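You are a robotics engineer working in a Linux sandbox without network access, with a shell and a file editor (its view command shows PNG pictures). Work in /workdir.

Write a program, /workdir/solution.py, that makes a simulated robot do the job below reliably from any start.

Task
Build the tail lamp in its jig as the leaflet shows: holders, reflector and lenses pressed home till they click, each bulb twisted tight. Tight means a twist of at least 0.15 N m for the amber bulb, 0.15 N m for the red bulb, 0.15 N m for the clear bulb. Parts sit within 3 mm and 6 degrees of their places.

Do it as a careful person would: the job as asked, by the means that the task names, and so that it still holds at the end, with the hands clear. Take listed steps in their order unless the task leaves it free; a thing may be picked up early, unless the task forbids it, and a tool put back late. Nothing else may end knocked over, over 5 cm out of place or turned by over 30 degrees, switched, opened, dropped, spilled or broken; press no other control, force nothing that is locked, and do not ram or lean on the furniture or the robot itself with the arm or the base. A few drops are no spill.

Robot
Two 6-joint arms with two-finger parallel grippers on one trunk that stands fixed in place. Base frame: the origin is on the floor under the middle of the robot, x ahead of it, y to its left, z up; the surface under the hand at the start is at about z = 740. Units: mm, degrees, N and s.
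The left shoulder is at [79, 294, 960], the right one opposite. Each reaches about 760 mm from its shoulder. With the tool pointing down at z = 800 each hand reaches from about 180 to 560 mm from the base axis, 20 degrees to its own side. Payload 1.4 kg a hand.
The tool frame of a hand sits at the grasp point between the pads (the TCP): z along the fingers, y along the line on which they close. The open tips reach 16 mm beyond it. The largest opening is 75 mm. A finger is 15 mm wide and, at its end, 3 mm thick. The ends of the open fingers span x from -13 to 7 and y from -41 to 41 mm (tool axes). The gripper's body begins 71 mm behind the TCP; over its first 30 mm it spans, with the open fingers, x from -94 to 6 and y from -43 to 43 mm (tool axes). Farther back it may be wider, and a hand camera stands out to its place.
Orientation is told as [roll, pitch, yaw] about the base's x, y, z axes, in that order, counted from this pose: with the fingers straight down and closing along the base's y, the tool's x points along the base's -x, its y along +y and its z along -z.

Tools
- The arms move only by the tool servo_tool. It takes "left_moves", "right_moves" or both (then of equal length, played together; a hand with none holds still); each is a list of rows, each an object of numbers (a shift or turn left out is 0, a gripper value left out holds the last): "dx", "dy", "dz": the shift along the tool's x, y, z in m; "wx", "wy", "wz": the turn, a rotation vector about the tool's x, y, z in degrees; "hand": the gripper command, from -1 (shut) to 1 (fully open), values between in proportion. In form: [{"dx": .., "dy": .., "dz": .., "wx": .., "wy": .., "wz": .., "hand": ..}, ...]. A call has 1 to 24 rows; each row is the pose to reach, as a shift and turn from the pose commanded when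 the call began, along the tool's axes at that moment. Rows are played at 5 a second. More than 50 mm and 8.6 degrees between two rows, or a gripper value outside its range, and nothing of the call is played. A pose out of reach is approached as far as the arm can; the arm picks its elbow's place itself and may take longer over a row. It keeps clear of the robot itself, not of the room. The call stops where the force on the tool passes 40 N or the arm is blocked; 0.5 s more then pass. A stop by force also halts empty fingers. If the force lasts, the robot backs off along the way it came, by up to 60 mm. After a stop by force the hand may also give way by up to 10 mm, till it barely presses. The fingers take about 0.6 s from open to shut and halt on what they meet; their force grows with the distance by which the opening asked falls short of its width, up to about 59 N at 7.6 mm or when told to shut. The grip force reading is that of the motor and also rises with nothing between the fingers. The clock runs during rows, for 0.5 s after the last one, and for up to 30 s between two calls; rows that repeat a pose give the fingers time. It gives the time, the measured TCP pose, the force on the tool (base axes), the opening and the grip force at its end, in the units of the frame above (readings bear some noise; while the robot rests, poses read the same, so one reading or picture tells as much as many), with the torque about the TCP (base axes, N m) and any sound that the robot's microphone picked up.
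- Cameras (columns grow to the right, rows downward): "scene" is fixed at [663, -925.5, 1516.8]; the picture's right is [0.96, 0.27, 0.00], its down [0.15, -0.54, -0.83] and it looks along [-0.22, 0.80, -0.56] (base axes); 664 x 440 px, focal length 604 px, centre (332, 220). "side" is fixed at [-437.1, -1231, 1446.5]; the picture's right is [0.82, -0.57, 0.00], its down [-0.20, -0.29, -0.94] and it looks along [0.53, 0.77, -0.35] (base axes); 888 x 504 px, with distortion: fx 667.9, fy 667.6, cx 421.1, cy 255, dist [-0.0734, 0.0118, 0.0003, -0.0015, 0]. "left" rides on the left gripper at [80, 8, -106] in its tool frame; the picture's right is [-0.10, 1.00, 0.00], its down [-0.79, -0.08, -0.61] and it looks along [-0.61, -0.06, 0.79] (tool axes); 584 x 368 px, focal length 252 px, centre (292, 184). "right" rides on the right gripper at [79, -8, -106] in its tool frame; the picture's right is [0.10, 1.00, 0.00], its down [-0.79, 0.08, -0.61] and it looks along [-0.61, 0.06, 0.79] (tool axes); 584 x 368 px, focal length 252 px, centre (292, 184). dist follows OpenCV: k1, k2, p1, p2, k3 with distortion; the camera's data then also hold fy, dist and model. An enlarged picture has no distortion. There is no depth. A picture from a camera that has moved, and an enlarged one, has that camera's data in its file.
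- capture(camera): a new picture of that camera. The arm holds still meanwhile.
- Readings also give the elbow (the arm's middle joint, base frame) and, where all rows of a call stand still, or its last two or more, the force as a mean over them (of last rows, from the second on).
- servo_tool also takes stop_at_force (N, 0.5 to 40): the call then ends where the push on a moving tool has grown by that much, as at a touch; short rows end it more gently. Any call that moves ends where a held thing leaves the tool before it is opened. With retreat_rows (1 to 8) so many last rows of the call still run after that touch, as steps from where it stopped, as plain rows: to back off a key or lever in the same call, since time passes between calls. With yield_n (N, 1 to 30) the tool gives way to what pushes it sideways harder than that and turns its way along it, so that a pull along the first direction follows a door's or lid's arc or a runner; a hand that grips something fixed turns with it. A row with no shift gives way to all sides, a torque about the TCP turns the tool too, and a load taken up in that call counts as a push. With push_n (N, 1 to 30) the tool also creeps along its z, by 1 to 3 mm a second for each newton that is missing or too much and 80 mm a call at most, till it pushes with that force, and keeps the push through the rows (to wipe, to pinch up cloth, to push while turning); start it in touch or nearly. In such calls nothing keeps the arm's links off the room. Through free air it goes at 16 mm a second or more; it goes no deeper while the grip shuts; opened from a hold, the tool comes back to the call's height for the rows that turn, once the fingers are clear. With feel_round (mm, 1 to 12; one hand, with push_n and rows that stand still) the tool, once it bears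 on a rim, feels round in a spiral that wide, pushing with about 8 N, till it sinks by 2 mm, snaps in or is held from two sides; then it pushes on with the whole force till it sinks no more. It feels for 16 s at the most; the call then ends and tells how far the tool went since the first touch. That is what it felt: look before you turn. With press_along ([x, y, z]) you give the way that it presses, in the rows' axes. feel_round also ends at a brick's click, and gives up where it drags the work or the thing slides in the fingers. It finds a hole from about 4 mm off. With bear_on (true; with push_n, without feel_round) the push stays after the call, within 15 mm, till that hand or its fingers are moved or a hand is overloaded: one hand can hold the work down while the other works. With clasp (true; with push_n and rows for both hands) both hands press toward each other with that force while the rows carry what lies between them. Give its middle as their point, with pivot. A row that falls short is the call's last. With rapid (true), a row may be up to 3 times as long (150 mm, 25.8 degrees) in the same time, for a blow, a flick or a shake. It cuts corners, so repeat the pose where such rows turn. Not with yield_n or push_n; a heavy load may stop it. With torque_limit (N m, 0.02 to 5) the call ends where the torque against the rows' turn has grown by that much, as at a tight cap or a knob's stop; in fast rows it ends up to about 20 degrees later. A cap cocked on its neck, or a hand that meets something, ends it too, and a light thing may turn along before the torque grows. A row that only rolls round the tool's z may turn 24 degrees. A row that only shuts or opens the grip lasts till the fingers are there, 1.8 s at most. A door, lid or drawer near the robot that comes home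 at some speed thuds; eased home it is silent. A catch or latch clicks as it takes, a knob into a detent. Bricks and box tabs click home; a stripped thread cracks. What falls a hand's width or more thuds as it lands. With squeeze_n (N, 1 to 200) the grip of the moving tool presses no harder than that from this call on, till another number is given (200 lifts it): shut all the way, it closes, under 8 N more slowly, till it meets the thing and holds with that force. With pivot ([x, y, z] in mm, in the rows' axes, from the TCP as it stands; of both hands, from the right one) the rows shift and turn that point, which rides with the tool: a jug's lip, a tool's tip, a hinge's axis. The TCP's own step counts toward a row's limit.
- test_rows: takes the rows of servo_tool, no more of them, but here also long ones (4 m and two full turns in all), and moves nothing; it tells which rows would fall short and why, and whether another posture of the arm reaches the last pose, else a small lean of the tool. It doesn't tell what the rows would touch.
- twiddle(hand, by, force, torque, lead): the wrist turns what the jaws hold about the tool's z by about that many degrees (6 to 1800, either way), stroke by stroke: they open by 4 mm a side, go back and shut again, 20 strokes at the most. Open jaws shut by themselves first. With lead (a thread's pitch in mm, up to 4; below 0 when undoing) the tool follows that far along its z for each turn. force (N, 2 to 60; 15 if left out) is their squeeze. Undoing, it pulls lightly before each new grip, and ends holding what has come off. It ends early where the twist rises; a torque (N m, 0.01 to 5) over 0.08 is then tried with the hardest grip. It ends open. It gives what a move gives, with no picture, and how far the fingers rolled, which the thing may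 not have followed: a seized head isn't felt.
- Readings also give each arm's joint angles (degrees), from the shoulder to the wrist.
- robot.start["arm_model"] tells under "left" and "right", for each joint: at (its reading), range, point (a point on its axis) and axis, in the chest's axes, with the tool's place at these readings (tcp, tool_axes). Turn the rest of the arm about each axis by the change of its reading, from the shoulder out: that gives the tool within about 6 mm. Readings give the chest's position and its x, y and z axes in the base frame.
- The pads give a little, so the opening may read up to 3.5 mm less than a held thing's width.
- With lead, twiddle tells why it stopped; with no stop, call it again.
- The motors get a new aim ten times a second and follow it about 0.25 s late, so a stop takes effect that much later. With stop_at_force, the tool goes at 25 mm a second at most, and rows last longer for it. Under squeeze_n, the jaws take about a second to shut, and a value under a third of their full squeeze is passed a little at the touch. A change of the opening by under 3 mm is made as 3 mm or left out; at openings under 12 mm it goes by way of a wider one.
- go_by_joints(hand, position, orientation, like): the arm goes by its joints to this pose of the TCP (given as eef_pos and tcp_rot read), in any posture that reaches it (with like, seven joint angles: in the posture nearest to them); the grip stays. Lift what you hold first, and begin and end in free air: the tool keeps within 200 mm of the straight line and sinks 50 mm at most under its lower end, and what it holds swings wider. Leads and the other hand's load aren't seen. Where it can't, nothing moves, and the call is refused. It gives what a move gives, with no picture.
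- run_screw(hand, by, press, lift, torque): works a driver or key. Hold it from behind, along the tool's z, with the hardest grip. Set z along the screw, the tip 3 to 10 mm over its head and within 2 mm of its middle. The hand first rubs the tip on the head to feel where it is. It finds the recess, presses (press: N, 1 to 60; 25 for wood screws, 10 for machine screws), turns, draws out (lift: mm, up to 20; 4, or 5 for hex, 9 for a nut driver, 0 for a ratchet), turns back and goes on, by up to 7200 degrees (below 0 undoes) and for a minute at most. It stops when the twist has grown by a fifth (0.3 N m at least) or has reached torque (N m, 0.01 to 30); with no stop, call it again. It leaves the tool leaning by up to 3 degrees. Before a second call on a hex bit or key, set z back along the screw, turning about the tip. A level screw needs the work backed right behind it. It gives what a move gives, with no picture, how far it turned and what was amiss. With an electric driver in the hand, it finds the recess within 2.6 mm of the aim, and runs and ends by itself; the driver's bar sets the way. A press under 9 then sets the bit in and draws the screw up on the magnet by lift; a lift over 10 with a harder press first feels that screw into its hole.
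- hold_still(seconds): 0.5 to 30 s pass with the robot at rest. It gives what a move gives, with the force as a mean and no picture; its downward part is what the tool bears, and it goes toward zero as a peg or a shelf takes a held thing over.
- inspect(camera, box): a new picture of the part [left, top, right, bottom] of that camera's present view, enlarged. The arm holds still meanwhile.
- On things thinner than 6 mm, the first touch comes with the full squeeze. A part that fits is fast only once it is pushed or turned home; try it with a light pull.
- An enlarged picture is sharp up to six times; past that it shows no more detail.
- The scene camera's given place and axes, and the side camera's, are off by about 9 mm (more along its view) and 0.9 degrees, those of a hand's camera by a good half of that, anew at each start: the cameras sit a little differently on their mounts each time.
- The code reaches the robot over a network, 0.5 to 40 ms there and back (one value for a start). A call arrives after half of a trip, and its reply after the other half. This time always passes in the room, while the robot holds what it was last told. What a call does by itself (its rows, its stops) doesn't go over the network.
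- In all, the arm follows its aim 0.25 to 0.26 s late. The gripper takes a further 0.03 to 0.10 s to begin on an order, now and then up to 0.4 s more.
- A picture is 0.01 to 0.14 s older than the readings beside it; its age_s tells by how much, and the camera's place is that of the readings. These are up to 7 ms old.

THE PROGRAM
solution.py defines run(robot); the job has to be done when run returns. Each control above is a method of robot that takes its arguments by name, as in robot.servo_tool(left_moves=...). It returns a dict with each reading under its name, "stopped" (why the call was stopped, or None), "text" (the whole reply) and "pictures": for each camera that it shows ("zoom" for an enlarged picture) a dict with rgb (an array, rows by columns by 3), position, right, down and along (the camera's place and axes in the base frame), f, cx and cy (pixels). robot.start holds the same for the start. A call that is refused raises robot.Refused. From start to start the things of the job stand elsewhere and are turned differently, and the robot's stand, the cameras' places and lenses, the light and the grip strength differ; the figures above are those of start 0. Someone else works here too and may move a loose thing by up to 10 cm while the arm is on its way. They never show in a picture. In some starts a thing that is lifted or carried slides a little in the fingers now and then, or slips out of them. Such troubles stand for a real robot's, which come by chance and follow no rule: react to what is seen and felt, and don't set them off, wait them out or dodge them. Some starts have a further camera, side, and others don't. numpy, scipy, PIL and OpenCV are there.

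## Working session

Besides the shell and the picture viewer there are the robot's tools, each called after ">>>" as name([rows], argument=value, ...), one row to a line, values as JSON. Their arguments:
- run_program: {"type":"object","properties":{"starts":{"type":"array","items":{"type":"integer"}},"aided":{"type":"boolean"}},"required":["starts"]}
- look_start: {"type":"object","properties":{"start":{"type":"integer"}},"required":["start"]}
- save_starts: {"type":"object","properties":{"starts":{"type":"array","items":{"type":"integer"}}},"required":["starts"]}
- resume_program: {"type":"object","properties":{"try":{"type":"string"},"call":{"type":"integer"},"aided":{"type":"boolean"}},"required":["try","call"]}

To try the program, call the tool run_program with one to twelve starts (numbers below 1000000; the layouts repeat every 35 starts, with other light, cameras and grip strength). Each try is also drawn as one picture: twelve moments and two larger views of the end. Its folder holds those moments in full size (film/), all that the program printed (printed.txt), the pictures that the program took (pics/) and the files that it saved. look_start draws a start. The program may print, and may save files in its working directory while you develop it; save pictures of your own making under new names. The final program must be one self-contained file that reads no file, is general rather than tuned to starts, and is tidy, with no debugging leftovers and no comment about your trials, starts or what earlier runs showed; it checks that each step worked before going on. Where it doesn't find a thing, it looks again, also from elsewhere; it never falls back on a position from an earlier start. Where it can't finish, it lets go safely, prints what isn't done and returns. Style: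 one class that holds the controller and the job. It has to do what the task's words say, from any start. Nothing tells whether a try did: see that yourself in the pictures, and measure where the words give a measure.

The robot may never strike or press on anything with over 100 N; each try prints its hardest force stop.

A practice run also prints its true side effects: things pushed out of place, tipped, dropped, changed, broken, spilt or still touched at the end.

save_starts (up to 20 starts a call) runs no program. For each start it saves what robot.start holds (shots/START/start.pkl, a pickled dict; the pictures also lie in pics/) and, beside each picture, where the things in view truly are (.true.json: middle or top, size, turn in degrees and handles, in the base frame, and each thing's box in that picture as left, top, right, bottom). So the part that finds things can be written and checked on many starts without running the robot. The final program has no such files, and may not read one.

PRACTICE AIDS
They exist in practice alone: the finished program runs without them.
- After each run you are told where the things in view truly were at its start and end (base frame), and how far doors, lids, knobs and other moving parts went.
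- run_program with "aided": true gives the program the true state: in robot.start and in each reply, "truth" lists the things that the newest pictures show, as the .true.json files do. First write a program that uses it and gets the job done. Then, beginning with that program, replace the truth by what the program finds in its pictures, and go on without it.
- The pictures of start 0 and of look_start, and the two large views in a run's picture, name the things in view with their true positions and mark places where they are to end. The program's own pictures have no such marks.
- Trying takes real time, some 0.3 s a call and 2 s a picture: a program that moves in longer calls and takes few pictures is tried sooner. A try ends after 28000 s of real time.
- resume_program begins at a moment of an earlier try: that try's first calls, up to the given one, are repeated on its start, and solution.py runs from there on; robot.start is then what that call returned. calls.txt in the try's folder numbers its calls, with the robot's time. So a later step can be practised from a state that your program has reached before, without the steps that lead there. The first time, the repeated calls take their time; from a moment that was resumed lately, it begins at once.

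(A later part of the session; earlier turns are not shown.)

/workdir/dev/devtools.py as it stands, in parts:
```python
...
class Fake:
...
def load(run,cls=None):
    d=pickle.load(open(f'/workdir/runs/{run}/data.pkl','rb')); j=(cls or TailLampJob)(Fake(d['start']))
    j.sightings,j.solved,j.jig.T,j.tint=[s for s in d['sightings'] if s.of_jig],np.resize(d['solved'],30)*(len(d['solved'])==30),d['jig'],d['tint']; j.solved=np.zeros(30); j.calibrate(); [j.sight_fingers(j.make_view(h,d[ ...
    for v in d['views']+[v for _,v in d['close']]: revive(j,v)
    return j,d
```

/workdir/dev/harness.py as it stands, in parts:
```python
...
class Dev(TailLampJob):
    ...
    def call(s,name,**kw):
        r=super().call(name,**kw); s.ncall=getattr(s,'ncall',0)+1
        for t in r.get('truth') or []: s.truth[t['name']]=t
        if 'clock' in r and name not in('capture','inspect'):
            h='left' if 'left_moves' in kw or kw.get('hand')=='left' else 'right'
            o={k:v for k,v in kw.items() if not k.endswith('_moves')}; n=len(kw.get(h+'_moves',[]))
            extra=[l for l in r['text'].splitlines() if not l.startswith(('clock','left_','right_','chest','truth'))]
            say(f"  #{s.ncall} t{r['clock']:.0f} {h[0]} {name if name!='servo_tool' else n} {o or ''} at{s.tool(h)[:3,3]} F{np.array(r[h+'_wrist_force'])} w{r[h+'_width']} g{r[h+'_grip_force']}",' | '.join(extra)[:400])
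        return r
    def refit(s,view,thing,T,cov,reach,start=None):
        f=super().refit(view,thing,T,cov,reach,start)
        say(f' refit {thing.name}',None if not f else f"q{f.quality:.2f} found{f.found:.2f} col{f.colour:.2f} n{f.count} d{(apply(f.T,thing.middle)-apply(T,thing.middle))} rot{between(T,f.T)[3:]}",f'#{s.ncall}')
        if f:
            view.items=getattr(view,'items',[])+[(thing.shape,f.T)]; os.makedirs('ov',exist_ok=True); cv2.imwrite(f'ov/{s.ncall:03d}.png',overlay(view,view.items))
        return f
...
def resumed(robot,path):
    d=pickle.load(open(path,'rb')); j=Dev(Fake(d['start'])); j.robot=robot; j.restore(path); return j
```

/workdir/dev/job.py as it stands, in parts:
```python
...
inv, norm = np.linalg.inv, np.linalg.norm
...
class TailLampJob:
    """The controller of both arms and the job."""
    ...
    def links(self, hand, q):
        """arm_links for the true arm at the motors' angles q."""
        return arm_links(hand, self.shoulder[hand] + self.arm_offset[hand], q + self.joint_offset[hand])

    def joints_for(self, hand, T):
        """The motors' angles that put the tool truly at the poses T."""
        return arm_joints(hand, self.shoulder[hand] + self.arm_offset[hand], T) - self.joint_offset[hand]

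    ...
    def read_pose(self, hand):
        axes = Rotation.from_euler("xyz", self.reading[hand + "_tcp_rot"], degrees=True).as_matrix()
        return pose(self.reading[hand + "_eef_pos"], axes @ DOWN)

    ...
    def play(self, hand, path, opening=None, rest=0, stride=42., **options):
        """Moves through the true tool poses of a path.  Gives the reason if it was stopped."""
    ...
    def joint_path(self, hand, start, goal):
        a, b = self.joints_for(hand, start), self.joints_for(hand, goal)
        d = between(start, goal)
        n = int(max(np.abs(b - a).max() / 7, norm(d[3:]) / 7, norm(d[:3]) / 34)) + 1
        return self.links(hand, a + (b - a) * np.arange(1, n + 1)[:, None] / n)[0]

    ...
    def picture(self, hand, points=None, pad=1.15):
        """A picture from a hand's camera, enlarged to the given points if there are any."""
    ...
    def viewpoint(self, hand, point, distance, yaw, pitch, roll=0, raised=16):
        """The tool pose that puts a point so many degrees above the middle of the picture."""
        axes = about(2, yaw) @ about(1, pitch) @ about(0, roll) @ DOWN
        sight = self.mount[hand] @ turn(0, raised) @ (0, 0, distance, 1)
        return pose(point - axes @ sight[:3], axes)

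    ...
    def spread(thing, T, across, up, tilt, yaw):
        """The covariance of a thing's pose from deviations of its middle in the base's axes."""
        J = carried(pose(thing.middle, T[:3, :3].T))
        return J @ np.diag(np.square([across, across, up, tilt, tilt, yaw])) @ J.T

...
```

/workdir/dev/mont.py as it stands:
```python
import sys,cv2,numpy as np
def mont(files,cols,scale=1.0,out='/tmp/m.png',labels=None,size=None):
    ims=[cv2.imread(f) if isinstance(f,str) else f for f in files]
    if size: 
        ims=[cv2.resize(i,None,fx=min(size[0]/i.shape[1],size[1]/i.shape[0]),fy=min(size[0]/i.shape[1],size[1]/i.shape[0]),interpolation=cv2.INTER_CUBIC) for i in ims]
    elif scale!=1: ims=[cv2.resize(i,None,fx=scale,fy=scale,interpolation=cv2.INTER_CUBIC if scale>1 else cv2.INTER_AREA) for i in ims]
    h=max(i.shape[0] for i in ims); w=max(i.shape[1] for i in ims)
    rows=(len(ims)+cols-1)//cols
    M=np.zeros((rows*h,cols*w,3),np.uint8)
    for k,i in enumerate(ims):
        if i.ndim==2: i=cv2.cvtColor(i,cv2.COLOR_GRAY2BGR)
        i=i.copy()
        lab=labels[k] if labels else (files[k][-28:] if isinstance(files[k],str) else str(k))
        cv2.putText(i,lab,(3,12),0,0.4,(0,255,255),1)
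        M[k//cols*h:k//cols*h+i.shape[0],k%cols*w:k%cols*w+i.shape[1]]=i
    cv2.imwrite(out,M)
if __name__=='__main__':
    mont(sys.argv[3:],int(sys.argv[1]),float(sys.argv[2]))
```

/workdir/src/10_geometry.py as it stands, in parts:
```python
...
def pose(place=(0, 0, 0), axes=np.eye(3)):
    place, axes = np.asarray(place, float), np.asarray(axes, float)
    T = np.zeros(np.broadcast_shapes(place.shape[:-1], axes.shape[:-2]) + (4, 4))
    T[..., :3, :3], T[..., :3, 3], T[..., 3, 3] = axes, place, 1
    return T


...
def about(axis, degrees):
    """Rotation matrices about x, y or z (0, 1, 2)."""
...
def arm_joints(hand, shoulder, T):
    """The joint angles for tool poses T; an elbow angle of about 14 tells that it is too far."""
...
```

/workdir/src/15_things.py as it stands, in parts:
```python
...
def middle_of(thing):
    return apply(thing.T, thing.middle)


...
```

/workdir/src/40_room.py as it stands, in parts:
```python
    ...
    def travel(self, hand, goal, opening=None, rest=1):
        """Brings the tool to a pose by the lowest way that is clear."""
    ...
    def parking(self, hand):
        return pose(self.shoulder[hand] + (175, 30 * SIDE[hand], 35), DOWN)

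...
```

```bash
cd /workdir/runs/010_start0; awk '/surveyed/{f=1} f' log.txt | cut -c1-210; ls ov; head -c 600 calls.txt | tail -5
```

```text
surveyed 42
 plan yellow holder left lean0 cost5.0 final=False to[323.5 -79.1 775. ]
  #43 t77 r 18  at[ 233.1 -328.9  999. ] F[-0.1  0.2  0.4] w0.0 g41.4 right joints allow a turn about the tool's z of: [130.0, -120.0]
  #44 t80 l 12  at[432.1 134.8 831.4] F[-1.3  0.   0.3] w74.8 g0.1 left joints allow a turn about the tool's z of: [120.0, -110.0]
 accept yellow holder True q0.81 at[435.1 128.7 762.9] tilt1 err[-0.9  0.7 -0.1] ttilt0 #45
 accept red bulb True q0.90 at[418.4  74.9 757.4] tilt81 err[-0.6 -0.1 -1.6] ttilt81 #45
 plan yellow holder left lean0 cost5.0 final=False to[323.5 -79.1 775. ]
  #46 t82 l 4  at[431.1 131.  843.3] F[-2.3  1.3 -0.6] w74.8 g0.0 left joints allow a turn about the tool's z of: [130.0, -110.0]
 refit yellow holder q0.93 found0.97 col0.96 n325 d[-1.5 -1.1 -0. ] rot[ 0.  -0.1 -0.1] #47
  #48 t83 l 3  at[430.8 129.7 817. ] F[-0.2  0.4  0.9] w36.7 g0.1 left joints allow a turn about the tool's z of: [130.0, -110.0]
  #49 t84 l 2  at[431.1 128.3 813.7] F[-2.1  1.2 -1.1] w36.7 g0.1 left joints allow a turn about the tool's z of: [130.0, -110.0]
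  #50 t85 l 2  at[431.  128.2 811.6] F[ 2.1 -1.1 -0.3] w36.7 g0.0 left joints allow a turn about the tool's z of: [130.0, -110.0]
  #51 t86 l 2  at[433.1 127.7 813. ] F[-0.7  0.4  0.3] w36.7 g0.0 left joints allow a turn about the tool's z of: [130.0, -110.0]
  #52 t88 l 7 {'stop_at_force': 10} at[432.4 129.4 788.3] F[-0.8  1.5  0.9] w36.7 g0.0 left joints allow a turn about the tool's z of: [130.0, -110.0]
  #53 t89 l 1 {'squeeze_n': 200} at[433.2 128.8 787.9] F[-0.5 -0.4 -0.2] w36.7 g0.1 left joints allow a turn about the tool's z of: [130.0, -110.0]
  #54 t90 l 3  at[436.1 127.1 841.6] F[-0.1 -0.7 -0.2] w36.7 g0.1 left joints allow a turn about the tool's z of: [130.0, -110.0]
 plan yellow holder left lean-6 cost5.1 final=False to[322.7 -79.1 775.6]
  #55 t92 l 7  at[445.2 116.2 829. ] F[-2.7  1.7  0.4] w74.8 g0.1 left joints allow a turn about the tool's z of: [100.0, -140.0]
 accept yellow holder True q0.80 at[432.4 128.8 763.6] tilt1 err[-3.6  0.8  0.6] ttilt0 #56
 accept red bulb True q0.68 at[414.8  74.8 757.1] tilt81 err[-4.2 -0.2 -1.9] ttilt81 #56
 plan yellow holder left lean-6 cost5.1 final=False to[322.7 -79.1 775.6]
  #57 t95 l 8  at[427.1 135.  842.2] F[ 2.5 -0.8 -0.5] w74.8 g0.0 left joints allow a turn about the tool's z of: [110.0, -130.0]
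 refit yellow holder q0.89 found0.93 col0.95 n332 d[ 2.9 -0.8  0.2] rot[0.  0.4 0.8] #58
  #59 t97 l 3  at[434.1 129.5 820.1] F[-0.2 -0.2  0.2] w36.7 g0.0 left joints allow a turn about the tool's z of: [110.0, -130.0]
  #60 t98 l 2  at[432.4 129.4 815.9] F[-1.4  0.4  0.7] w36.7 g0.1 left joints allow a turn about the tool's z of: [110.0, -130.0]
  #61 t98 l 2  at[434.3 128.5 815.7] F[-1.2  1.2  0.6] w36.7 g0.0 left joints allow a turn about the tool's z of: [110.0, -130.0]
  #62 t99 l 2  at[434.7 128.7 815.7] F[0.9 0.1 0.7] w36.7 g0.1 left joints allow a turn about the tool's z of: [110.0, -130.0]
  #63 t101 l 7 {'stop_at_force': 10} at[430.3 130.9 786. ] F[-0.3  0.5  0.8] w36.7 g0.0 left joints allow a turn about the tool's z of: [110.0, -130.0]
  #64 t102 l 2 {'stop_at_force': 8} at[433.4 129.2 783.8] F[-1.6 -0.2  0.5] w36.7 g0.2 left joints allow a turn about the tool's z of: [110.0, -130.0]
  #65 t104 l 1 {'squeeze_n': 30.0} at[434.3 128.6 783.6] F[-0.8 -0.3  0.3] w24.4 g27.7 left joints allow a turn about the tool's z of: [110.0, -130.0]
  #66 t105 l 3  at[437.1 127.6 838.3] F[-0.1 -0.4 -0.8] w24.4 g27.9 left joints allow a turn about the tool's z of: [110.0, -130.0]
  #67 t108 l 14  at[320.4 -77.7 836.3] F[ 0.2 -0.6  0.6] w24.4 g27.8 left joints allow a turn about the tool's z of: [180.0, -60.0]
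 refit yellow holder q0.81 found0.84 col0.97 n249 d[ 1.4 -0.4 -1.6] rot[-0.   0.   0.1] #68
  #69 t110 l 4  at[323.3 -79.7 791.5] F[-0.3 -0.2 -0.8] w24.4 g27.7 left joints allow a turn about the tool's z of: [180.0, -60.0]
  #70 t111 l 4 {'stop_at_force': 6} at[321.8 -78.4 779.9] F[-1.   1.5  2.2] w24.4 g27.4 left joints allow a turn about the tool's z of: [180.0, -60.0] | stopped in row 4 (left hand): the force on the tool chang
  #71 t112 l 2 {'stop_at_force': 6} at[321.9 -78.3 778.5] F[-0.6  1.1  7.1] w24.4 g27.9 left joints allow a turn about the tool's z of: [180.0, -60.0]
  #72 t113 l 1 {'squeeze_n': 200} at[324.2 -78.5 775.2] F[-0.5 -0.1  0.9] w36.4 g0.0 left joints allow a turn about the tool's z of: [180.0, -60.0]
  #73 t114 l 2  at[326.  -81.1 813.7] F[-0.4  0.3 -0.8] w36.4 g0.0 left joints allow a turn about the tool's z of: [180.0, -60.0]
 plan yellow holder left lean-6 cost0.1 final=True to[447.5  65.2 788.9]
  #74 t117 l 10  at[325.2 -63.3 850. ] F[0.3 0.  0.1] w75.0 g0.0 left joints allow a turn about the tool's z of: [120.0, -110.0]
 accept yellow holder True q0.83 at[322.9 -79.4 758.7] tilt1 err[-5.1 -5.4  3.7] ttilt0 #75
 plan yellow holder left lean-6 cost0.1 final=True to[447.5  65.2 788.9]
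  #76 t119 l 6  at[324.7 -74.5 840.5] F[-1.1  2.   0.9] w75.0 g0.0 left joints allow a turn about the tool's z of: [100.0, -140.0]
 refit yellow holder q0.90 found0.94 col0.97 n327 d[-0.7  0.4 -0.2] rot[ 0.3  0.4 -0.2] #77
  #78 t120 l 3  at[322.3 -77.6 812.3] F[0.2 0.3 0.6] w37.0 g0.1 left joints allow a turn about the tool's z of: [100.0, -140.0]
  #79 t121 l 2  at[322.  -77.  810.6] F[0.2 0.7 0.6] w37.0 g0.0 left joints allow a turn about the tool's z of: [100.0, -140.0]
  #80 t122 l 2  at[321.9 -76.9 809.8] F[-1.4  2.4  0.4] w37.0 g0.1 left joints allow a turn about the tool's z of: [100.0, -140.0]
  #81 t123 l 2  at[322.  -76.5 809.9] F[ 0.3  0.  -0.1] w37.0 g0.1 left joints allow a turn about the tool's z of: [100.0, -140.0]
  #82 t125 l 7 {'stop_at_force': 10} at[320.  -73.8 780.7] F[-1.1  1.4  0.2] w37.0 g0.0 left joints allow a turn about the tool's z of: [100.0, -140.0]
  #83 t126 l 2 {'stop_at_force': 8} at[321.4 -75.6 777.5] F[-1.8  2.   1. ] w37.0 g0.1 left joints allow a turn about the tool's z of: [100.0, -140.0]
  #84 t127 l 2 {'stop_at_force': 8} at[321.8 -75.8 777.8] F[-1.   0.1  0.1] w37.0 g0.0 left joints allow a turn about the tool's z of: [100.0, -140.0]
  #85 t128 l 1 {'squeeze_n': 30.0} at[321.9 -76.6 777.9] F[ 1.7 -2.4  3.1] w24.1 g28.5 left joints allow a turn about the tool's z of: [100.0, -140.0]
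  #86 t129 l 3  at[324.3 -79.2 833.4] F[-0.2 -0.1 -1.9] w24.1 g28.3 left joints allow a turn about the tool's z of: [100.0, -140.0]
 plan red bulb left lean84 cost8.7 final=False to[333.8 -71.8 760.6]
  #87 t132 l 10  at[403.   88.9 854.8] F[ 1.3 -1.  -0.3] w74.8 g0.1 left joints allow a turn about the tool's z of: [120.0, -110.0]
 accept red bulb True q0.92 at[417.9  73.2 759.2] tilt81 err[-1.1 -1.8  0.2] ttilt81 #88
 plan red bulb left lean84 cost8.7 final=False to[333.8 -71.8 760.6]
  #89 t135 l 7  at[407.3  76.7 832.3] F[-0.8 -0.1  0.1] w74.8 g0.0 left joints allow a turn about the tool's z of: [150.0, -90.0]
 refit red bulb q0.94 found0.99 col0.94 n159 d[-1.7  1.2 -0.6] rot[-0.1 -0.6  0.2] #90
  #91 t136 l 3  at[404.3  76.5 799.8] F[-0.9 -0.8  1.3] w49.8 g0.0 left joints allow a turn about the tool's z of: [150.0, -90.0]
  #92 t137 l 2  at[404.7  75.6 799.4] F[ 0.6 -0.7  0.4] w35.8 g0.0 left joints allow a turn about the tool's z of: [150.0, -90.0]
  #93 t138 l 2  at[405.5  74.4 800.1] F[-2.5  1.6  0.1] w35.8 g0.0 left joints allow a turn about the tool's z of: [150.0, -90.0]
  #94 t139 l 2  at[405.2  75.8 799.4] F[ 0.7 -0.6  0.6] w35.8 g0.2 left joints allow a turn about the tool's z of: [150.0, -90.0]
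  #95 t141 l 7 {'stop_at_force': 10} at[404.6  76.  771.8] F[ 0.3 -0.5  0.7] w35.8 g0.0 left joints allow a turn about the tool's z of: [150.0, -90.0]
  #96 t142 l 2 {'stop_at_force': 8} at[404.2  76.3 767.2] F[-2.   0.8  1.5] w35.8 g0.1 left joints allow a turn about the tool's z of: [150.0, -90.0]
  #97 t143 l 1 {'squeeze_n': 30.0} at[404.5  75.8 766.5] F[-0.8  0.6  0.7] w23.9 g29.0 left joints allow a turn about the tool's z of: [150.0, -90.0]
  #98 t144 l 3  at[405.9  75.1 820.6] F[ 0.9  0.6 -0.3] w23.9 g28.6 left joints allow a turn about the tool's z of: [150.0, -90.0]
  #99 t149 l 21  at[333.4 -72.  820.6] F[-0.3 -0.8  0.1] w23.9 g29.1 left joints allow a turn about the tool's z of: [40.0, -200.0]
 refit red bulb q0.73 found0.84 col0.87 n116 d[1.2 1.3 2.2] rot[ 0.8 -0.8  1. ] #100
  #101 t150 l 5  at[344.1 -61.  782.6] F[ 1.   3.2 11.7] w24.1 g28.6 left joints allow a turn about the tool's z of: [40.0, -200.0]
  #102 t151 l 3  at[339.  -65.2 772.8] F[ 4.4  4.9 14.1] w23.9 g28.9 left joints allow a turn about the tool's z of: [40.0, -200.0]
  #103 t152 l 2  at[337.6 -63.7 771. ] F[ 5.5  5.2 11. ] w23.9 g28.5 left joints allow a turn about the tool's z of: [40.0, -200.0]
  #104 t153 l 2  at[334.1 -67.6 770.1] F[ 6.4  5.  11.6] w23.9 g28.8 left joints allow a turn about the tool's z of: [40.0, -200.0]
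  #105 t154 l 4 {'stop_at_force': 6} at[336.3 -65.4 770.6] F[1.1 0.8 1.8] w23.9 g28.0 left joints allow a turn about the tool's z of: [40.0, -200.0] | stopped in row 3 (left hand): the force on the tool changed
  #106 t155 l 1 {'squeeze_n': 200} at[334.3 -66.7 769.9] F[-0.7 -0.9  0.1] w36.0 g0.0 left joints allow a turn about the tool's z of: [40.0, -200.0]
  #107 t156 l 2  at[336.9 -69.3 811. ] F[ 0.   0.4 -1. ] w36.0 g0.0 left joints allow a turn about the tool's z of: [40.0, -200.0]
 plan housing left lean12 cost4.2 final=True to[447.3 101.1 767.1]
  #108 t161 l 18  at[286.7 126.2 881.3] F[ 1.5 -1.4  0.3] w75.0 g0.1 left joints allow a turn about the tool's z of: [120.0, -120.0]
 accept housing True q0.70 at[274.9 123.  753. ] tilt1 err[-3.1  1.   1. ] ttilt0 #109
 accept green holder True q0.44 at[213.5 132.5 755.8] tilt1 err[-3.5  0.5  0.8] ttilt0 #109
 plan housing left lean12 cost3.9 final=True to[447.2 131.1 767.1]
  #110 t164 l 10  at[270.7  89.3 819. ] F[0.3 0.3 1. ] w75.0 g0.0 left joints allow a turn about the tool's z of: [80.0, -160.0]
 refit housing q0.74 found0.90 col0.82 n722 d[-1.1 -1.5 -0.4] rot[-0.7  0.2 -0.3] #111
  #112 t165 l 3  at[274.   91.8 792.5] F[-0.6 -0.1  0.2] w69.0 g0.1 left joints allow a turn about the tool's z of: [80.0, -160.0]
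  #113 t167 l 7 {'stop_at_force': 10} at[274.8  92.1 760.5] F[1.  0.5 0.3] w69.0 g0.1 left joints allow a turn about the tool's z of: [80.0, -160.0]
  #114 t169 l 1 {'squeeze_n': 30.0} at[275.4  91.9 760. ] F[0.1 0.3 2.9] w57.8 g29.9 left joints allow a turn about the tool's z of: [80.0, -160.0]
  #115 t170 l 3  at[279.4  89.  814.6] F[ 0.4 -1.  -1.9] w57.8 g29.0 left joints allow a turn about the tool's z of: [80.0, -160.0]
  #116 t175 l 24  at[400.2 110.3 859. ] F[-1.2  0.4 -1.8] w57.8 g29.1 left joints allow a turn about the tool's z of: [210.0, -30.0]
  #117 t177 l 8  at[443.1 131.8 807.2] F[-0.7 -0.3 -0.6] w57.8 g28.8 left joints allow a turn about the tool's z of: [230.0, 0.0]
 refit housing q0.75 found0.90 col0.84 n556 d[ 0.4  0.8 -0.3] rot[-0.2  0.4  0. ] #118
 refit jig q0.72 found1.00 col0.72 n72 d[ 0.9 -1.3 -1.3] rot[-0.  -0.1 -0. ] #118
  #119 t179 l 3  at[448.1 128.5 778.9] F[-1.7  0.5 -0.5] w57.8 g29.1 left joints allow a turn about the tool's z of: [230.0, 0.0]
  #120 t180 l 2  at[447.5 128.4 778.5] F[ 0.3  0.9 -1. ] w57.8 g29.4 left joints allow a turn about the tool's z of: [230.0, 0.0]
  #121 t180 l 2  at[447.5 128.4 778.9] F[ 2.5 -0.7 -0.9] w57.8 g29.2 left joints allow a turn about the tool's z of: [230.0, 0.0]
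  #122 t182 l 2  at[447.4 127.1 779.6] F[ 0.7  0.2 -2.2] w57.8 g28.9 left joints allow a turn about the tool's z of: [230.0, 0.0]
 refit housing q0.76 found0.88 col0.86 n556 d[-0.  -0.   0.1] rot[-0. -0.  0.] #123
 refit jig q0.62 found1.00 col0.62 n99 d[ 1.2 -1.3 -0.1] rot[ 0.5 -0.  -0.1] #123
  #124 t182 l 2  at[447.5 127.6 780. ] F[ 2.5  0.  -1.5] w57.8 g29.3 left joints allow a turn about the tool's z of: [230.0, 0.0]
  #125 t183 l 2  at[449.3 127.4 781. ] F[ 0.   0.5 -2. ] w57.8 g29.2 left joints allow a turn about the tool's z of: [230.0, 0.0]
  #126 t184 l 2  at[448.2 128.1 780.1] F[ 2.2  0.6 -2.3] w57.8 g29.2 left joints allow a turn about the tool's z of: [230.0, 0.0]
  #127 t185 l 2  at[446.3 128.3 779.1] F[ 2.2 -0.1 -2.4] w57.8 g29.4 left joints allow a turn about the tool's z of: [230.0, 0.0]
  #128 t187 l 4 {'stop_at_force': 8} at[448.4 128.4 767.9] F[-0.6  0.  -2. ] w57.8 g29.7 left joints allow a turn about the tool's z of: [230.0, 0.0]
left 4.310361812992694
  #129 t188 l 1 {'squeeze_n': 200} at[449.2 129.2 766.8] F[-2.5  0.6  0.5] w69.9 g0.1 left joints allow a turn about the tool's z of: [230.0, 0.0]
  #130 t188 l 2  at[454.4 127.5 808.2] F[ 1.   0.3 -0.6] w69.9 g0.0 left joints allow a turn about the tool's z of: [230.0, 0.0]
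[ 0.6  2.6  0.2  0.9  0.  -0.1]
  #131 t193 l 20  at[439.1 108.1 865.2] F[-2.3  0.5  0.3] w74.8 g0.1 left joints allow a turn about the tool's z of: [120.0, -110.0]
 refit housing q0.66 found0.82 col0.80 n900 d[-0.6 -1.3 -0.2] rot[ 0.2  0.1 -0.1] #132
  #133 t194 l 1  at[439.1 108.1 865.2] F[-2.1  1.1 -0.8] w74.8 g0.1 left joints allow a turn about the tool's z of: [120.0, -110.0]
saved 133
047.png
058.png
068.png
077.png
090.png
100.png
111.png
118.png
123.png
132.png
28 39.6 s capture
29 41.6 s servo_tool
30 41.6 s capture
31 45.5 s servo_tool
32 45.5
```

```bash
cd /workdir; sed -i "s/'left_','right_','chest','truth'/'left_','right_','chest','truth','left joints','right joints'/" dev/harness.py
cat > solution.py <<'E'
import sys
sys.path.insert(0,'/workdir/dev')
from harness import *
def run(robot):
    j=resumed(robot,'/workdir/runs/010_start0/state.pkl'); h='left'; t=j.things['housing']; out=[]
    np.set_printoptions(precision=2)
    for P in (pose((447,60,840),about(2,-80)@DOWN), j.viewpoint(h,middle_of(t),200,-30,10), pose((447,100,830),about(2,-90)@about(1,-40)@DOWN)):
        j.travel(h,P,30,2); q0=j.joints_for(h,P)
        for k in range(6):
            for s in (1,-1):
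                q=q0.copy(); q[k]-=s*(3 if k<3 else 7)
                j.play(h,[j.links(h,q)[0]],None,2); j.play(h,[P],None,0); a=arm_joints(h,j.shoulder[h],j.read_pose(h)); j.play(h,[],None,3)
                v=j.picture(h); f=j.refit(v,t,t.T,j.spread(t,t.T,10,10,5,5),4)
                out.append(dict(k=k,s=s,cmd=q0,early=a,read=v.joints,seen=inv(v.T)@f.T,info=f.information,T=f.T,F=j.reading[h+'_wrist_force'],M=j.reading[h+'_moment']))
    pickle.dump(out,open('bl.pkl','wb'))
E
```

```text
(no output)
```

>>> resume_program(try="010_start0", call=133)

```text
start 0: the program ran to its end; ended at 312 s after 147 calls; force stops 0; side effects: none; picture: runs/011_start0/film.png
truly, at the start (base frame, mm): tail lamp housing middle [278.0, 122.0, 752.0], turned 90.0 degrees; green bulb holder middle [217.0, 132.0, 755.0], turned 96.0 degrees; blue bulb holder middle [359.0, 9.0, 756.0], turned 94.0 degrees; yellow bulb holder middle [436.0, 128.0, 763.0], turned -170.0 degrees; amber bulb middle [259.0, -201.0, 751.0], turned 123.0 degrees; red bulb middle [419.0, 75.0, 759.0], turned 36.0 degrees; clear bulb middle [482.0, -176.0, 761.0], turned -83.0 degrees; red reflector middle [598.0, -161.0, 747.0], turned -116.0 degrees; amber lens middle [361.0, 349.0, 768.0], turned -20.0 degrees; red lens middle [552.0, 135.0, 768.0], turned 80.0 degrees; clear lens middle [543.0, 332.0, 768.0], turned -153.0 degrees; bulb board middle [406.0, -224.0, 751.0], turned -89.0 degrees; tail lamp leaflet middle [730.0, 116.0, 873.0], turned -97.0 degrees; orange lead middle [277.0, -455.0, 743.0]; white lead middle [366.0, -455.0, 743.0]; green lead middle [454.0, -455.0, 743.0]
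truly, at the end (base frame, mm): tail lamp housing middle [449.0, 100.0, 760.0], turned -90.0 degrees; green bulb holder middle [217.0, 132.0, 755.0], turned 96.0 degrees; blue bulb holder middle [359.0, 9.0, 756.0], turned 94.0 degrees; yellow bulb holder middle [327.0, -76.0, 755.0], turned 9.0 degrees; amber bulb middle [259.0, -201.0, 751.0], turned 123.0 degrees; red bulb middle [342.0, -53.0, 763.0], turned 29.0 degrees; clear bulb middle [482.0, -176.0, 761.0], turned -83.0 degrees; red reflector middle [598.0, -161.0, 747.0], turned -116.0 degrees; amber lens middle [361.0, 349.0, 768.0], turned -20.0 degrees; red lens middle [552.0, 135.0, 768.0], turned 80.0 degrees; clear lens middle [543.0, 332.0, 768.0], turned -153.0 degrees; tail lamp leaflet middle [730.0, 116.0, 873.0], turned -97.0 degrees; orange lead middle [277.0, -455.0, 743.0]; white lead middle [366.0, -455.0, 743.0]; bulb board middle [406.0, -224.0, 751.0], turned -89.0 degrees; orange plug middle [256.0, -553.0, 747.0], turned -180.0 degrees
```

```bash
cd /workdir/dev; cat > /tmp/bl.py <<'E'
import sys; sys.path.insert(0,'/workdir/dev')
from devtools import *
np.set_printoptions(precision=2,suppress=True)
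D=pickle.load(open('/workdir/runs/011_start0/bl.pkl','rb'))
st=pickle.load(open('/workdir/runs/010_start0/state.pkl','rb')); j=TailLampJob(Fake(st.pop('start'))); j.__dict__.update(st)
h='left'
for p in range(3):
    G=D[12*p:12*p+12]; ref=G[0]['T']
    print('pose',p,G[0]['cmd'])
    for a,b in zip(G[::2],G[1::2]):
        k=a['k']
        # true joint change implied by the pictures
        def tq(e): return j.joints_for(h,ref@inv(e['seen'])@inv(j.mount[h]))
        print(k,'lag+',(a['cmd']-a['read']),'lag-',(b['cmd']-b['read'])[k].round(2),'early',(a['cmd']-a['early'])[k].round(2),(b['cmd']-b['early'])[k].round(2),' read-true diff',((a['read']-tq(a))-(b['read']-tq(b))),'dT',a['T'][:3,3]-b['T'][:3,3])
E
python3 /tmp/bl.py
```

```text
pose 0 [ 34.85  56.29  53.28  72.2   89.53 -39.13]
0 lag+ [-0.13  0.59 -1.98  1.33  1.16 -0.48] lag- 0.0 early -0.05 -0.16  read-true diff [-0.19  0.03 -0.08 -0.02  0.01  0.01] dT [1.05 1.08 0.06]
1 lag+ [-0.06 -0.11 -0.52  0.84  1.14 -0.44] lag- -0.25 early 0.09 -0.31  read-true diff [ 0.04  0.09  0.12 -0.11 -0.04  0.02] dT [-0.66 -0.17 -1.21]
2 lag+ [-0.09 -0.1  -0.47  0.81  1.12 -0.34] lag- -0.4 early -0.4 -0.44  read-true diff [ 0.09 -0.29  0.48 -0.36  0.02 -0.01] dT [-0.14 -0.66  0.14]
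3 lag+ [ 0.01 -0.1  -1.18  1.09  1.17 -0.31] lag- 0.43 early 2.2 0.44  read-true diff [-0.16  0.38 -0.85  0.74 -0.21 -0.16] dT [0.03 0.56 0.6 ]
4 lag+ [-0.01 -0.01 -1.29  0.88  1.34 -0.31] lag- 0.27 early 2.32 -0.59  read-true diff [-0.04  0.07 -0.19  0.17  0.21 -0.04] dT [0.67 1.06 0.52]
5 lag+ [ 0.03 -0.19 -0.32  0.57  0.58  0.43] lag- -0.57 early 1.4 -0.72  read-true diff [-0.19  0.43 -0.7   0.54 -0.2  -0.04] dT [-0.08  0.78 -0.47]
pose 1 [26.42 78.09 13.88 99.78 90.13  2.49]
0 lag+ [  0.82  11.73 -23.49  12.16   0.73   0.21] lag- -0.43 early 0.81 -0.47  read-true diff [-0.14  0.29 -0.44  0.26  0.03  0.03] dT [ 0.44  1.12 -0.43]
1 lag+ [ -0.35  11.61 -22.33  12.03  -0.    -0.16] lag- 11.44 early 11.36 11.22  read-true diff [ 0.08 -0.02 -0.15  0.13 -0.01  0.04] dT [-0.16 -0.65  0.78]
2 lag+ [ -0.04  11.33 -22.02  12.56  -0.1   -0.18] lag- -21.76 early -21.3 -21.22  read-true diff [-0.   -0.39  0.66 -0.47  0.05  0.08] dT [0.49 0.   0.2 ]
3 lag+ [  0.05   5.32 -10.81  12.14  -0.02  -0.24] lag- 12.51 early 12.0 12.38  read-true diff [-0.02  1.86 -3.36  1.86 -0.09  0.04] dT [-0.2 -0.2 -1.1]
4 lag+ [ -0.01   9.57 -19.78  12.6    1.43  -0.18] lag- 0.07 early 1.54 0.17  read-true diff [ 0.07 -0.16  0.05 -0.08 -0.24  0.03] dT [-0.03 -1.73  0.88]
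5 lag+ [ -0.03  10.76 -21.59  12.45  -0.12   1.16] lag- -0.97 early 1.21 -0.9  read-true diff [ 0.06  0.32 -0.42  0.34 -0.04 -0.15] dT [-0.96 -0.17 -0.62]
pose 2 [ 17.42  35.18  96.37  36.04  51.73 -61.68]
0 lag+ [-0.09  2.19 -4.03  4.25 -1.21 -2.  ] lag- -0.21 early 0.07 -0.26  read-true diff [-0.07  0.01  0.03 -0.08  0.02  0.07] dT [ 0.27  0.52 -0.19]
1 lag+ [-0.18  2.37 -4.29  4.36 -1.19 -1.99] lag- 1.87 early 2.46 1.69  read-true diff [-0.06  0.04  0.02  0.04  0.02 -0.07] dT [-0.12  0.68 -0.45]
2 lag+ [-0.15  2.   -4.13  4.44 -1.19 -1.92] lag- -4.81 early -3.98 -4.83  read-true diff [-0.04  0.04  0.08 -0.09  0.03 -0.07] dT [-0.    0.49 -0.64]
3 lag+ [-0.11  1.91 -3.87  4.54 -1.19 -1.72] lag- 3.6 early 5.62 2.45  read-true diff [ 0.01  0.01  0.    0.03  0.   -0.02] dT [-0.22  0.01 -0.12]
4 lag+ [-0.11  1.93 -3.91  4.38 -0.37 -1.73] lag- -1.57 early 0.73 -2.11  read-true diff [-0.01  0.11 -0.12  0.05  0.07  0.03] dT [ 0.32  0.26 -0.37]
5 lag+ [-0.19  1.93 -3.9   4.13 -1.42 -0.96] lag- -2.38 early -0.02 -3.25  read-true diff [-0.02 -0.08  0.09 -0.05 -0.    0.05] dT [-0.11  0.19  0.23]
```

```bash
cd /workdir; cat > solution.py <<'E'
import sys
sys.path.insert(0,'/workdir/dev')
from harness import *
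def run(robot):
    j=TailLampJob(robot); out=[]
    for h in SIDE:
        s=SIDE[h]; P=pose((430,s*130,900),about(2,-s*60)@DOWN)
        j.play(h,j.joint_path(h,j.aim(h),P),None,3); q0=j.joints_for(h,P)
        def go(q,tag,rest=0):
            j.play(h,[j.links(h,q)[0]] if q is not None else [],None,rest)
            out.append((h,tag,j.reading['clock'],arm_joints(h,j.shoulder[h],j.commanded[h]),arm_joints(h,j.shoulder[h],j.read_pose(h))))
        sg=np.array([1,1,-1,1,1,1.])
        for d in (1,-1):
            go(q0-d*4*sg,'away',2); go(q0,'back')
            for _ in range(3): go(None,'wait',1)
            for k in range(1,9): go(q0-d*sg*.3*k,'small')
        j.play(h,j.joint_path(h,j.aim(h),j.parking(h)))
    pickle.dump(out,open('bl.pkl','wb'))
E
cat > /tmp/bl.py <<'E'
import sys,pickle,glob,numpy as np
np.set_printoptions(precision=2,suppress=True,linewidth=200)
sg=np.array([1,1,-1,1,1,1.])
for n,f in enumerate(sorted(glob.glob('/workdir/runs/012*/bl.pkl'))):
    D=pickle.load(open(f,'rb'))
    for h in ('left','right'):
        L=np.array([(c-r)*sg for hh,t,_,c,r in D if hh==h]); a,b=L[:13],L[13:]
        print(f[14:26],h[0],'half-gap t0',(a[1]-b[1])/2,'t1',(a[2]-b[2])/2,'t3',(a[4]-b[4])/2,'mid',(a[4]+b[4])/2)
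        if n<2 and h=='left': print(((a-b)/2)[5:].T)
E
```

```text
(no output)
```

>>> run_program(starts=[0,4,12,13])

```text
start 0: the program ran to its end; ended at 52 s after 56 calls; force stops 0; side effects: none; picture: runs/012_start0/film.png
truly, at the start (base frame, mm): tail lamp housing middle [278.0, 122.0, 752.0], turned 90.0 degrees; green bulb holder middle [217.0, 132.0, 755.0], turned 96.0 degrees; blue bulb holder middle [359.0, 9.0, 756.0], turned 94.0 degrees; yellow bulb holder middle [436.0, 128.0, 763.0], turned -170.0 degrees; amber bulb middle [259.0, -201.0, 751.0], turned 123.0 degrees; red bulb middle [419.0, 75.0, 759.0], turned 36.0 degrees; clear bulb middle [482.0, -176.0, 761.0], turned -83.0 degrees; red reflector middle [598.0, -161.0, 747.0], turned -116.0 degrees; amber lens middle [361.0, 349.0, 768.0], turned -20.0 degrees; red lens middle [552.0, 135.0, 768.0], turned 80.0 degrees; clear lens middle [543.0, 332.0, 768.0], turned -153.0 degrees; bulb board middle [406.0, -224.0, 751.0], turned -89.0 degrees; tail lamp leaflet middle [730.0, 116.0, 873.0], turned -97.0 degrees; orange lead middle [277.0, -455.0, 743.0]; white lead middle [366.0, -455.0, 743.0]; green lead middle [454.0, -455.0, 743.0]
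truly, at the end (base frame, mm): tail lamp housing middle [278.0, 122.0, 752.0], turned 90.0 degrees; green bulb holder middle [217.0, 132.0, 755.0], turned 96.0 degrees; blue bulb holder middle [359.0, 9.0, 756.0], turned 94.0 degrees; yellow bulb holder middle [436.0, 128.0, 763.0], turned -170.0 degrees; amber bulb middle [259.0, -201.0, 751.0], turned 123.0 degrees; red bulb middle [419.0, 75.0, 759.0], turned 36.0 degrees; clear bulb middle [482.0, -176.0, 761.0], turned -83.0 degrees; red reflector middle [598.0, -161.0, 747.0], turned -116.0 degrees; amber lens middle [361.0, 349.0, 768.0], turned -20.0 degrees; red lens middle [552.0, 135.0, 768.0], turned 80.0 degrees; clear lens middle [543.0, 332.0, 768.0], turned -153.0 degrees; orange lead middle [277.0, -455.0, 743.0]; white lead middle [366.0, -455.0, 743.0]; bulb board middle [406.0, -224.0, 751.0], turned -89.0 degrees; orange plug middle [256.0, -553.0, 747.0], turned -180.0 degrees; orange plug middle [298.0, -553.0, 747.0], turned -180.0 degrees

start 4: the program ran to its end; ended at 51 s after 56 calls; force stops 0; side effects: none; picture: runs/012_start4/film.png
truly, at the start (base frame, mm): tail lamp housing middle [365.0, 0.0, 752.0], turned -96.0 degrees; green bulb holder middle [611.0, -220.0, 755.0], turned -156.0 degrees; blue bulb holder middle [383.0, -366.0, 765.0], turned -93.0 degrees; yellow bulb holder middle [590.0, -350.0, 756.0], turned 171.0 degrees; amber bulb middle [501.0, -24.0, 759.0], turned -162.0 degrees; red bulb middle [447.0, -248.0, 751.0], turned -161.0 degrees; clear bulb middle [379.0, -461.0, 751.0], turned -66.0 degrees; red reflector middle [385.0, -220.0, 747.0], turned -135.0 degrees; amber lens middle [617.0, -87.0, 768.0], turned -34.0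 degrees; red lens middle [605.0, 171.0, 768.0], turned 108.0 degrees; clear lens middle [615.0, 78.0, 768.0], turned -88.0 degrees; bulb board middle [465.0, -341.0, 751.0], turned -84.0 degrees; orange lead middle [327.0, -605.0, 743.0]; white lead middle [415.0, -605.0, 743.0]
truly, at the end (base frame, mm): tail lamp housing middle [365.0, 0.0, 752.0], turned -96.0 degrees; green bulb holder middle [611.0, -220.0, 755.0], turned -156.0 degrees; blue bulb holder middle [383.0, -366.0, 765.0], turned -93.0 degrees; yellow bulb holder middle [590.0, -350.0, 756.0], turned 171.0 degrees; amber bulb middle [501.0, -24.0, 759.0], turned -162.0 degrees; red bulb middle [447.0, -248.0, 751.0], turned -161.0 degrees; clear bulb middle [379.0, -461.0, 751.0], turned -66.0 degrees; red reflector middle [385.0, -220.0, 747.0], turned -135.0 degrees; amber lens middle [617.0, -87.0, 768.0], turned -34.0 degrees; red lens middle [605.0, 171.0, 768.0], turned 108.0 degrees; clear lens middle [615.0, 78.0, 768.0], turned -88.0 degrees; bulb board middle [465.0, -341.0, 751.0], turned -84.0 degrees; orange lead middle [327.0, -605.0, 743.0]; white lead middle [415.0, -605.0, 743.0]

start 12: the program ran to its end; ended at 51 s after 56 calls; force stops 0; side effects: none; picture: runs/012_start12/film.png
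truly, at the start (base frame, mm): tail lamp housing middle [541.0, 90.0, 752.0], turned 92.0 degrees; green bulb holder middle [321.0, -140.0, 755.0], turned 179.0 degrees; blue bulb holder middle [260.0, -117.0, 755.0], turned -31.0 degrees; yellow bulb holder middle [214.0, -243.0, 755.0], turned 88.0 degrees; amber bulb middle [430.0, -402.0, 751.0], turned -118.0 degrees; red bulb middle [278.0, -360.0, 751.0], turned -64.0 degrees; clear bulb middle [517.0, -177.0, 751.0], turned 119.0 degrees; red reflector middle [317.0, -64.0, 747.0], turned -171.0 degrees; amber lens middle [334.0, 351.0, 768.0], turned 124.0 degrees; red lens middle [505.0, 282.0, 768.0], turned 93.0 degrees; clear lens middle [299.0, 64.0, 768.0], turned 61.0 degrees; bulb board middle [354.0, -244.0, 751.0], turned -86.0 degrees; tail lamp leaflet middle [715.0, 15.0, 873.0], turned -86.0 degrees
truly, at the end (base frame, mm): tail lamp housing middle [541.0, 90.0, 752.0], turned 92.0 degrees; green bulb holder middle [321.0, -140.0, 755.0], turned 179.0 degrees; blue bulb holder middle [260.0, -117.0, 755.0], turned -31.0 degrees; yellow bulb holder middle [214.0, -243.0, 755.0], turned 88.0 degrees; amber bulb middle [430.0, -402.0, 751.0], turned -118.0 degrees; red bulb middle [278.0, -360.0, 751.0], turned -64.0 degrees; clear bulb middle [517.0, -177.0, 751.0], turned 119.0 degrees; red reflector middle [317.0, -64.0, 747.0], turned -171.0 degrees; amber lens middle [334.0, 351.0, 768.0], turned 124.0 degrees; red lens middle [505.0, 282.0, 768.0], turned 93.0 degrees; clear lens middle [299.0, 64.0, 768.0], turned 61.0 degrees; bulb board middle [354.0, -244.0, 751.0], turned -86.0 degrees; orange lead middle [277.0, -555.0, 743.0]; white lead middle [365.0, -555.0, 743.0]; green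 lead middle [453.0, -555.0, 743.0]; orange plug middle [256.0, -653.0, 747.0], turned -180.0 degrees

start 13: the program ran to its end; ended at 52 s after 56 calls; force stops 0; side effects: none; picture: runs/012_start13/film.png
truly, at the start (base frame, mm): tail lamp housing middle [391.0, 165.0, 752.0], turned 118.0 degrees; green bulb holder middle [524.0, 82.0, 763.0], turned 42.0 degrees; blue bulb holder middle [648.0, -144.0, 755.0], turned -26.0 degrees; yellow bulb holder middle [593.0, -34.0, 763.0], turned 14.0 degrees; amber bulb middle [358.0, -209.0, 751.0], turned 163.0 degrees; red bulb middle [458.0, -197.0, 761.0], turned -38.0 degrees; clear bulb middle [573.0, -76.0, 751.0], turned 10.0 degrees; red reflector middle [369.0, -18.0, 747.0], turned 113.0 degrees; amber lens middle [530.0, 340.0, 768.0], turned -151.0 degrees; red lens middle [732.0, 329.0, 768.0], turned 60.0 degrees; clear lens middle [509.0, 486.0, 768.0], turned 45.0 degrees; orange lead middle [377.0, -455.0, 743.0]; orange plug middle [356.0, -553.0, 747.0], turned -180.0 degrees; orange plug middle [398.0, -553.0, 747.0], turned 180.0 degrees; white lead middle [465.0, -455.0, 743.0]; white plug middle [486.0, -553.0, 747.0], turned 180.0 degrees
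truly, at the end (base frame, mm): tail lamp housing middle [391.0, 165.0, 752.0], turned 118.0 degrees; green bulb holder middle [524.0, 82.0, 763.0], turned 42.0 degrees; blue bulb holder middle [648.0, -144.0, 755.0], turned -26.0 degrees; yellow bulb holder middle [593.0, -34.0, 763.0], turned 14.0 degrees; amber bulb middle [358.0, -209.0, 751.0], turned 163.0 degrees; red bulb middle [458.0, -197.0, 761.0], turned -38.0 degrees; clear bulb middle [573.0, -76.0, 751.0], turned 10.0 degrees; red reflector middle [369.0, -18.0, 747.0], turned 113.0 degrees; amber lens middle [530.0, 340.0, 768.0], turned -151.0 degrees; red lens middle [732.0, 329.0, 768.0], turned 60.0 degrees; clear lens middle [509.0, 486.0, 768.0], turned 45.0 degrees; orange lead middle [377.0, -455.0, 743.0]; orange plug middle [356.0, -553.0, 747.0], turned -180.0 degrees; white lead middle [465.0, -455.0, 743.0]; bulb board middle [468.0, -203.0, 751.0], turned -80.0 degrees; orange plug middle [398.0, -553.0, 747.0], turned 180.0 degrees
```

```bash
python3 /tmp/bl.py
```

```text
012_start0/b l half-gap t0 [0.04 0.33 0.28 1.08 1.12 0.94] t1 [-0.07  0.22  0.07  0.31  0.4   0.33] t3 [-0.07  0.21  0.05  0.3   0.4   0.33] mid [-0.11  0.07  0.28  0.18 -0.14 -0.01]
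[[-0.15 -0.1  -0.2  -0.03 -0.19 -0.17 -0.13 -0.09]
 [-0.03 -0.33 -0.5  -0.48 -0.37 -0.46 -0.37 -0.31]
 [-0.03 -0.1  -0.41 -0.35 -0.15 -0.34 -0.17 -0.06]
 [ 0.01 -0.26 -0.54 -0.6  -0.44 -0.5  -0.39 -0.32]
 [ 0.13 -0.12 -0.38 -0.44 -0.68 -0.66 -0.63 -0.62]
 [ 0.1  -0.2  -0.55 -0.33 -0.39 -0.56 -0.48 -0.44]]
012_start0/b r half-gap t0 [0.11 0.35 0.29 0.91 0.91 0.96] t1 [0.03 0.39 0.37 0.65 0.53 0.63] t3 [0.03 0.39 0.39 0.67 0.53 0.63] mid [-0.11  0.14  0.2  -0.02 -0.16 -0.01]
012_start12/ l half-gap t0 [0.08 0.25 0.16 0.58 0.83 0.68] t1 [0.   0.35 0.28 0.52 0.37 0.4 ] t3 [-0.02  0.27  0.17  0.41  0.32  0.38] mid [-0.06 -0.    0.04  0.04  0.    0.04]
[[-0.03 -0.2  -0.21 -0.01 -0.06 -0.06 -0.12 -0.02]
 [ 0.   -0.22 -0.41 -0.33 -0.24 -0.5  -0.4  -0.24]
 [-0.02 -0.1  -0.29 -0.25  0.01 -0.29 -0.19  0.03]
 [ 0.18 -0.16 -0.35 -0.41 -0.27 -0.47 -0.39 -0.33]
 [ 0.13 -0.16 -0.45 -0.35 -0.42 -0.5  -0.45 -0.39]
 [ 0.12 -0.15 -0.41 -0.41 -0.51 -0.56 -0.52 -0.32]]
012_start12/ r half-gap t0 [0.24 0.4  0.25 0.93 1.09 0.99] t1 [0.01 0.28 0.12 0.29 0.51 0.46] t3 [0.03 0.22 0.09 0.27 0.49 0.43] mid [-0.02  0.17  0.44  0.18 -0.05 -0.03]
012_start13/ l half-gap t0 [0.1  0.39 0.24 0.75 1.   0.8 ] t1 [-0.    0.37  0.21  0.43  0.48  0.45] t3 [-0.01  0.36  0.21  0.44  0.48  0.44] mid [-0.09  0.23  0.42  0.28 -0.05  0.06]
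012_start13/ r half-gap t0 [0.15 0.41 0.29 0.89 1.22 1.  ] t1 [0.04 0.37 0.15 0.31 0.57 0.49] t3 [0.04 0.36 0.14 0.31 0.57 0.49] mid [-0.01  0.14  0.29  0.15 -0.11 -0.07]
012_start4/b l half-gap t0 [0.05 0.4  0.21 0.86 0.88 0.9 ] t1 [-0.05  0.38  0.13  0.37  0.33  0.5 ] t3 [-0.07  0.4   0.18  0.41  0.22  0.48] mid [-0.04  0.18  0.31  0.2  -0.01 -0.09]
012_start4/b r half-gap t0 [0.13 0.24 0.04 0.86 1.13 0.98] t1 [ 0.05  0.15 -0.1   0.23  0.47  0.55] t3 [ 0.05  0.13 -0.11  0.23  0.47  0.55] mid [-0.12  0.17  0.24  0.01 -0.2  -0.12]
```

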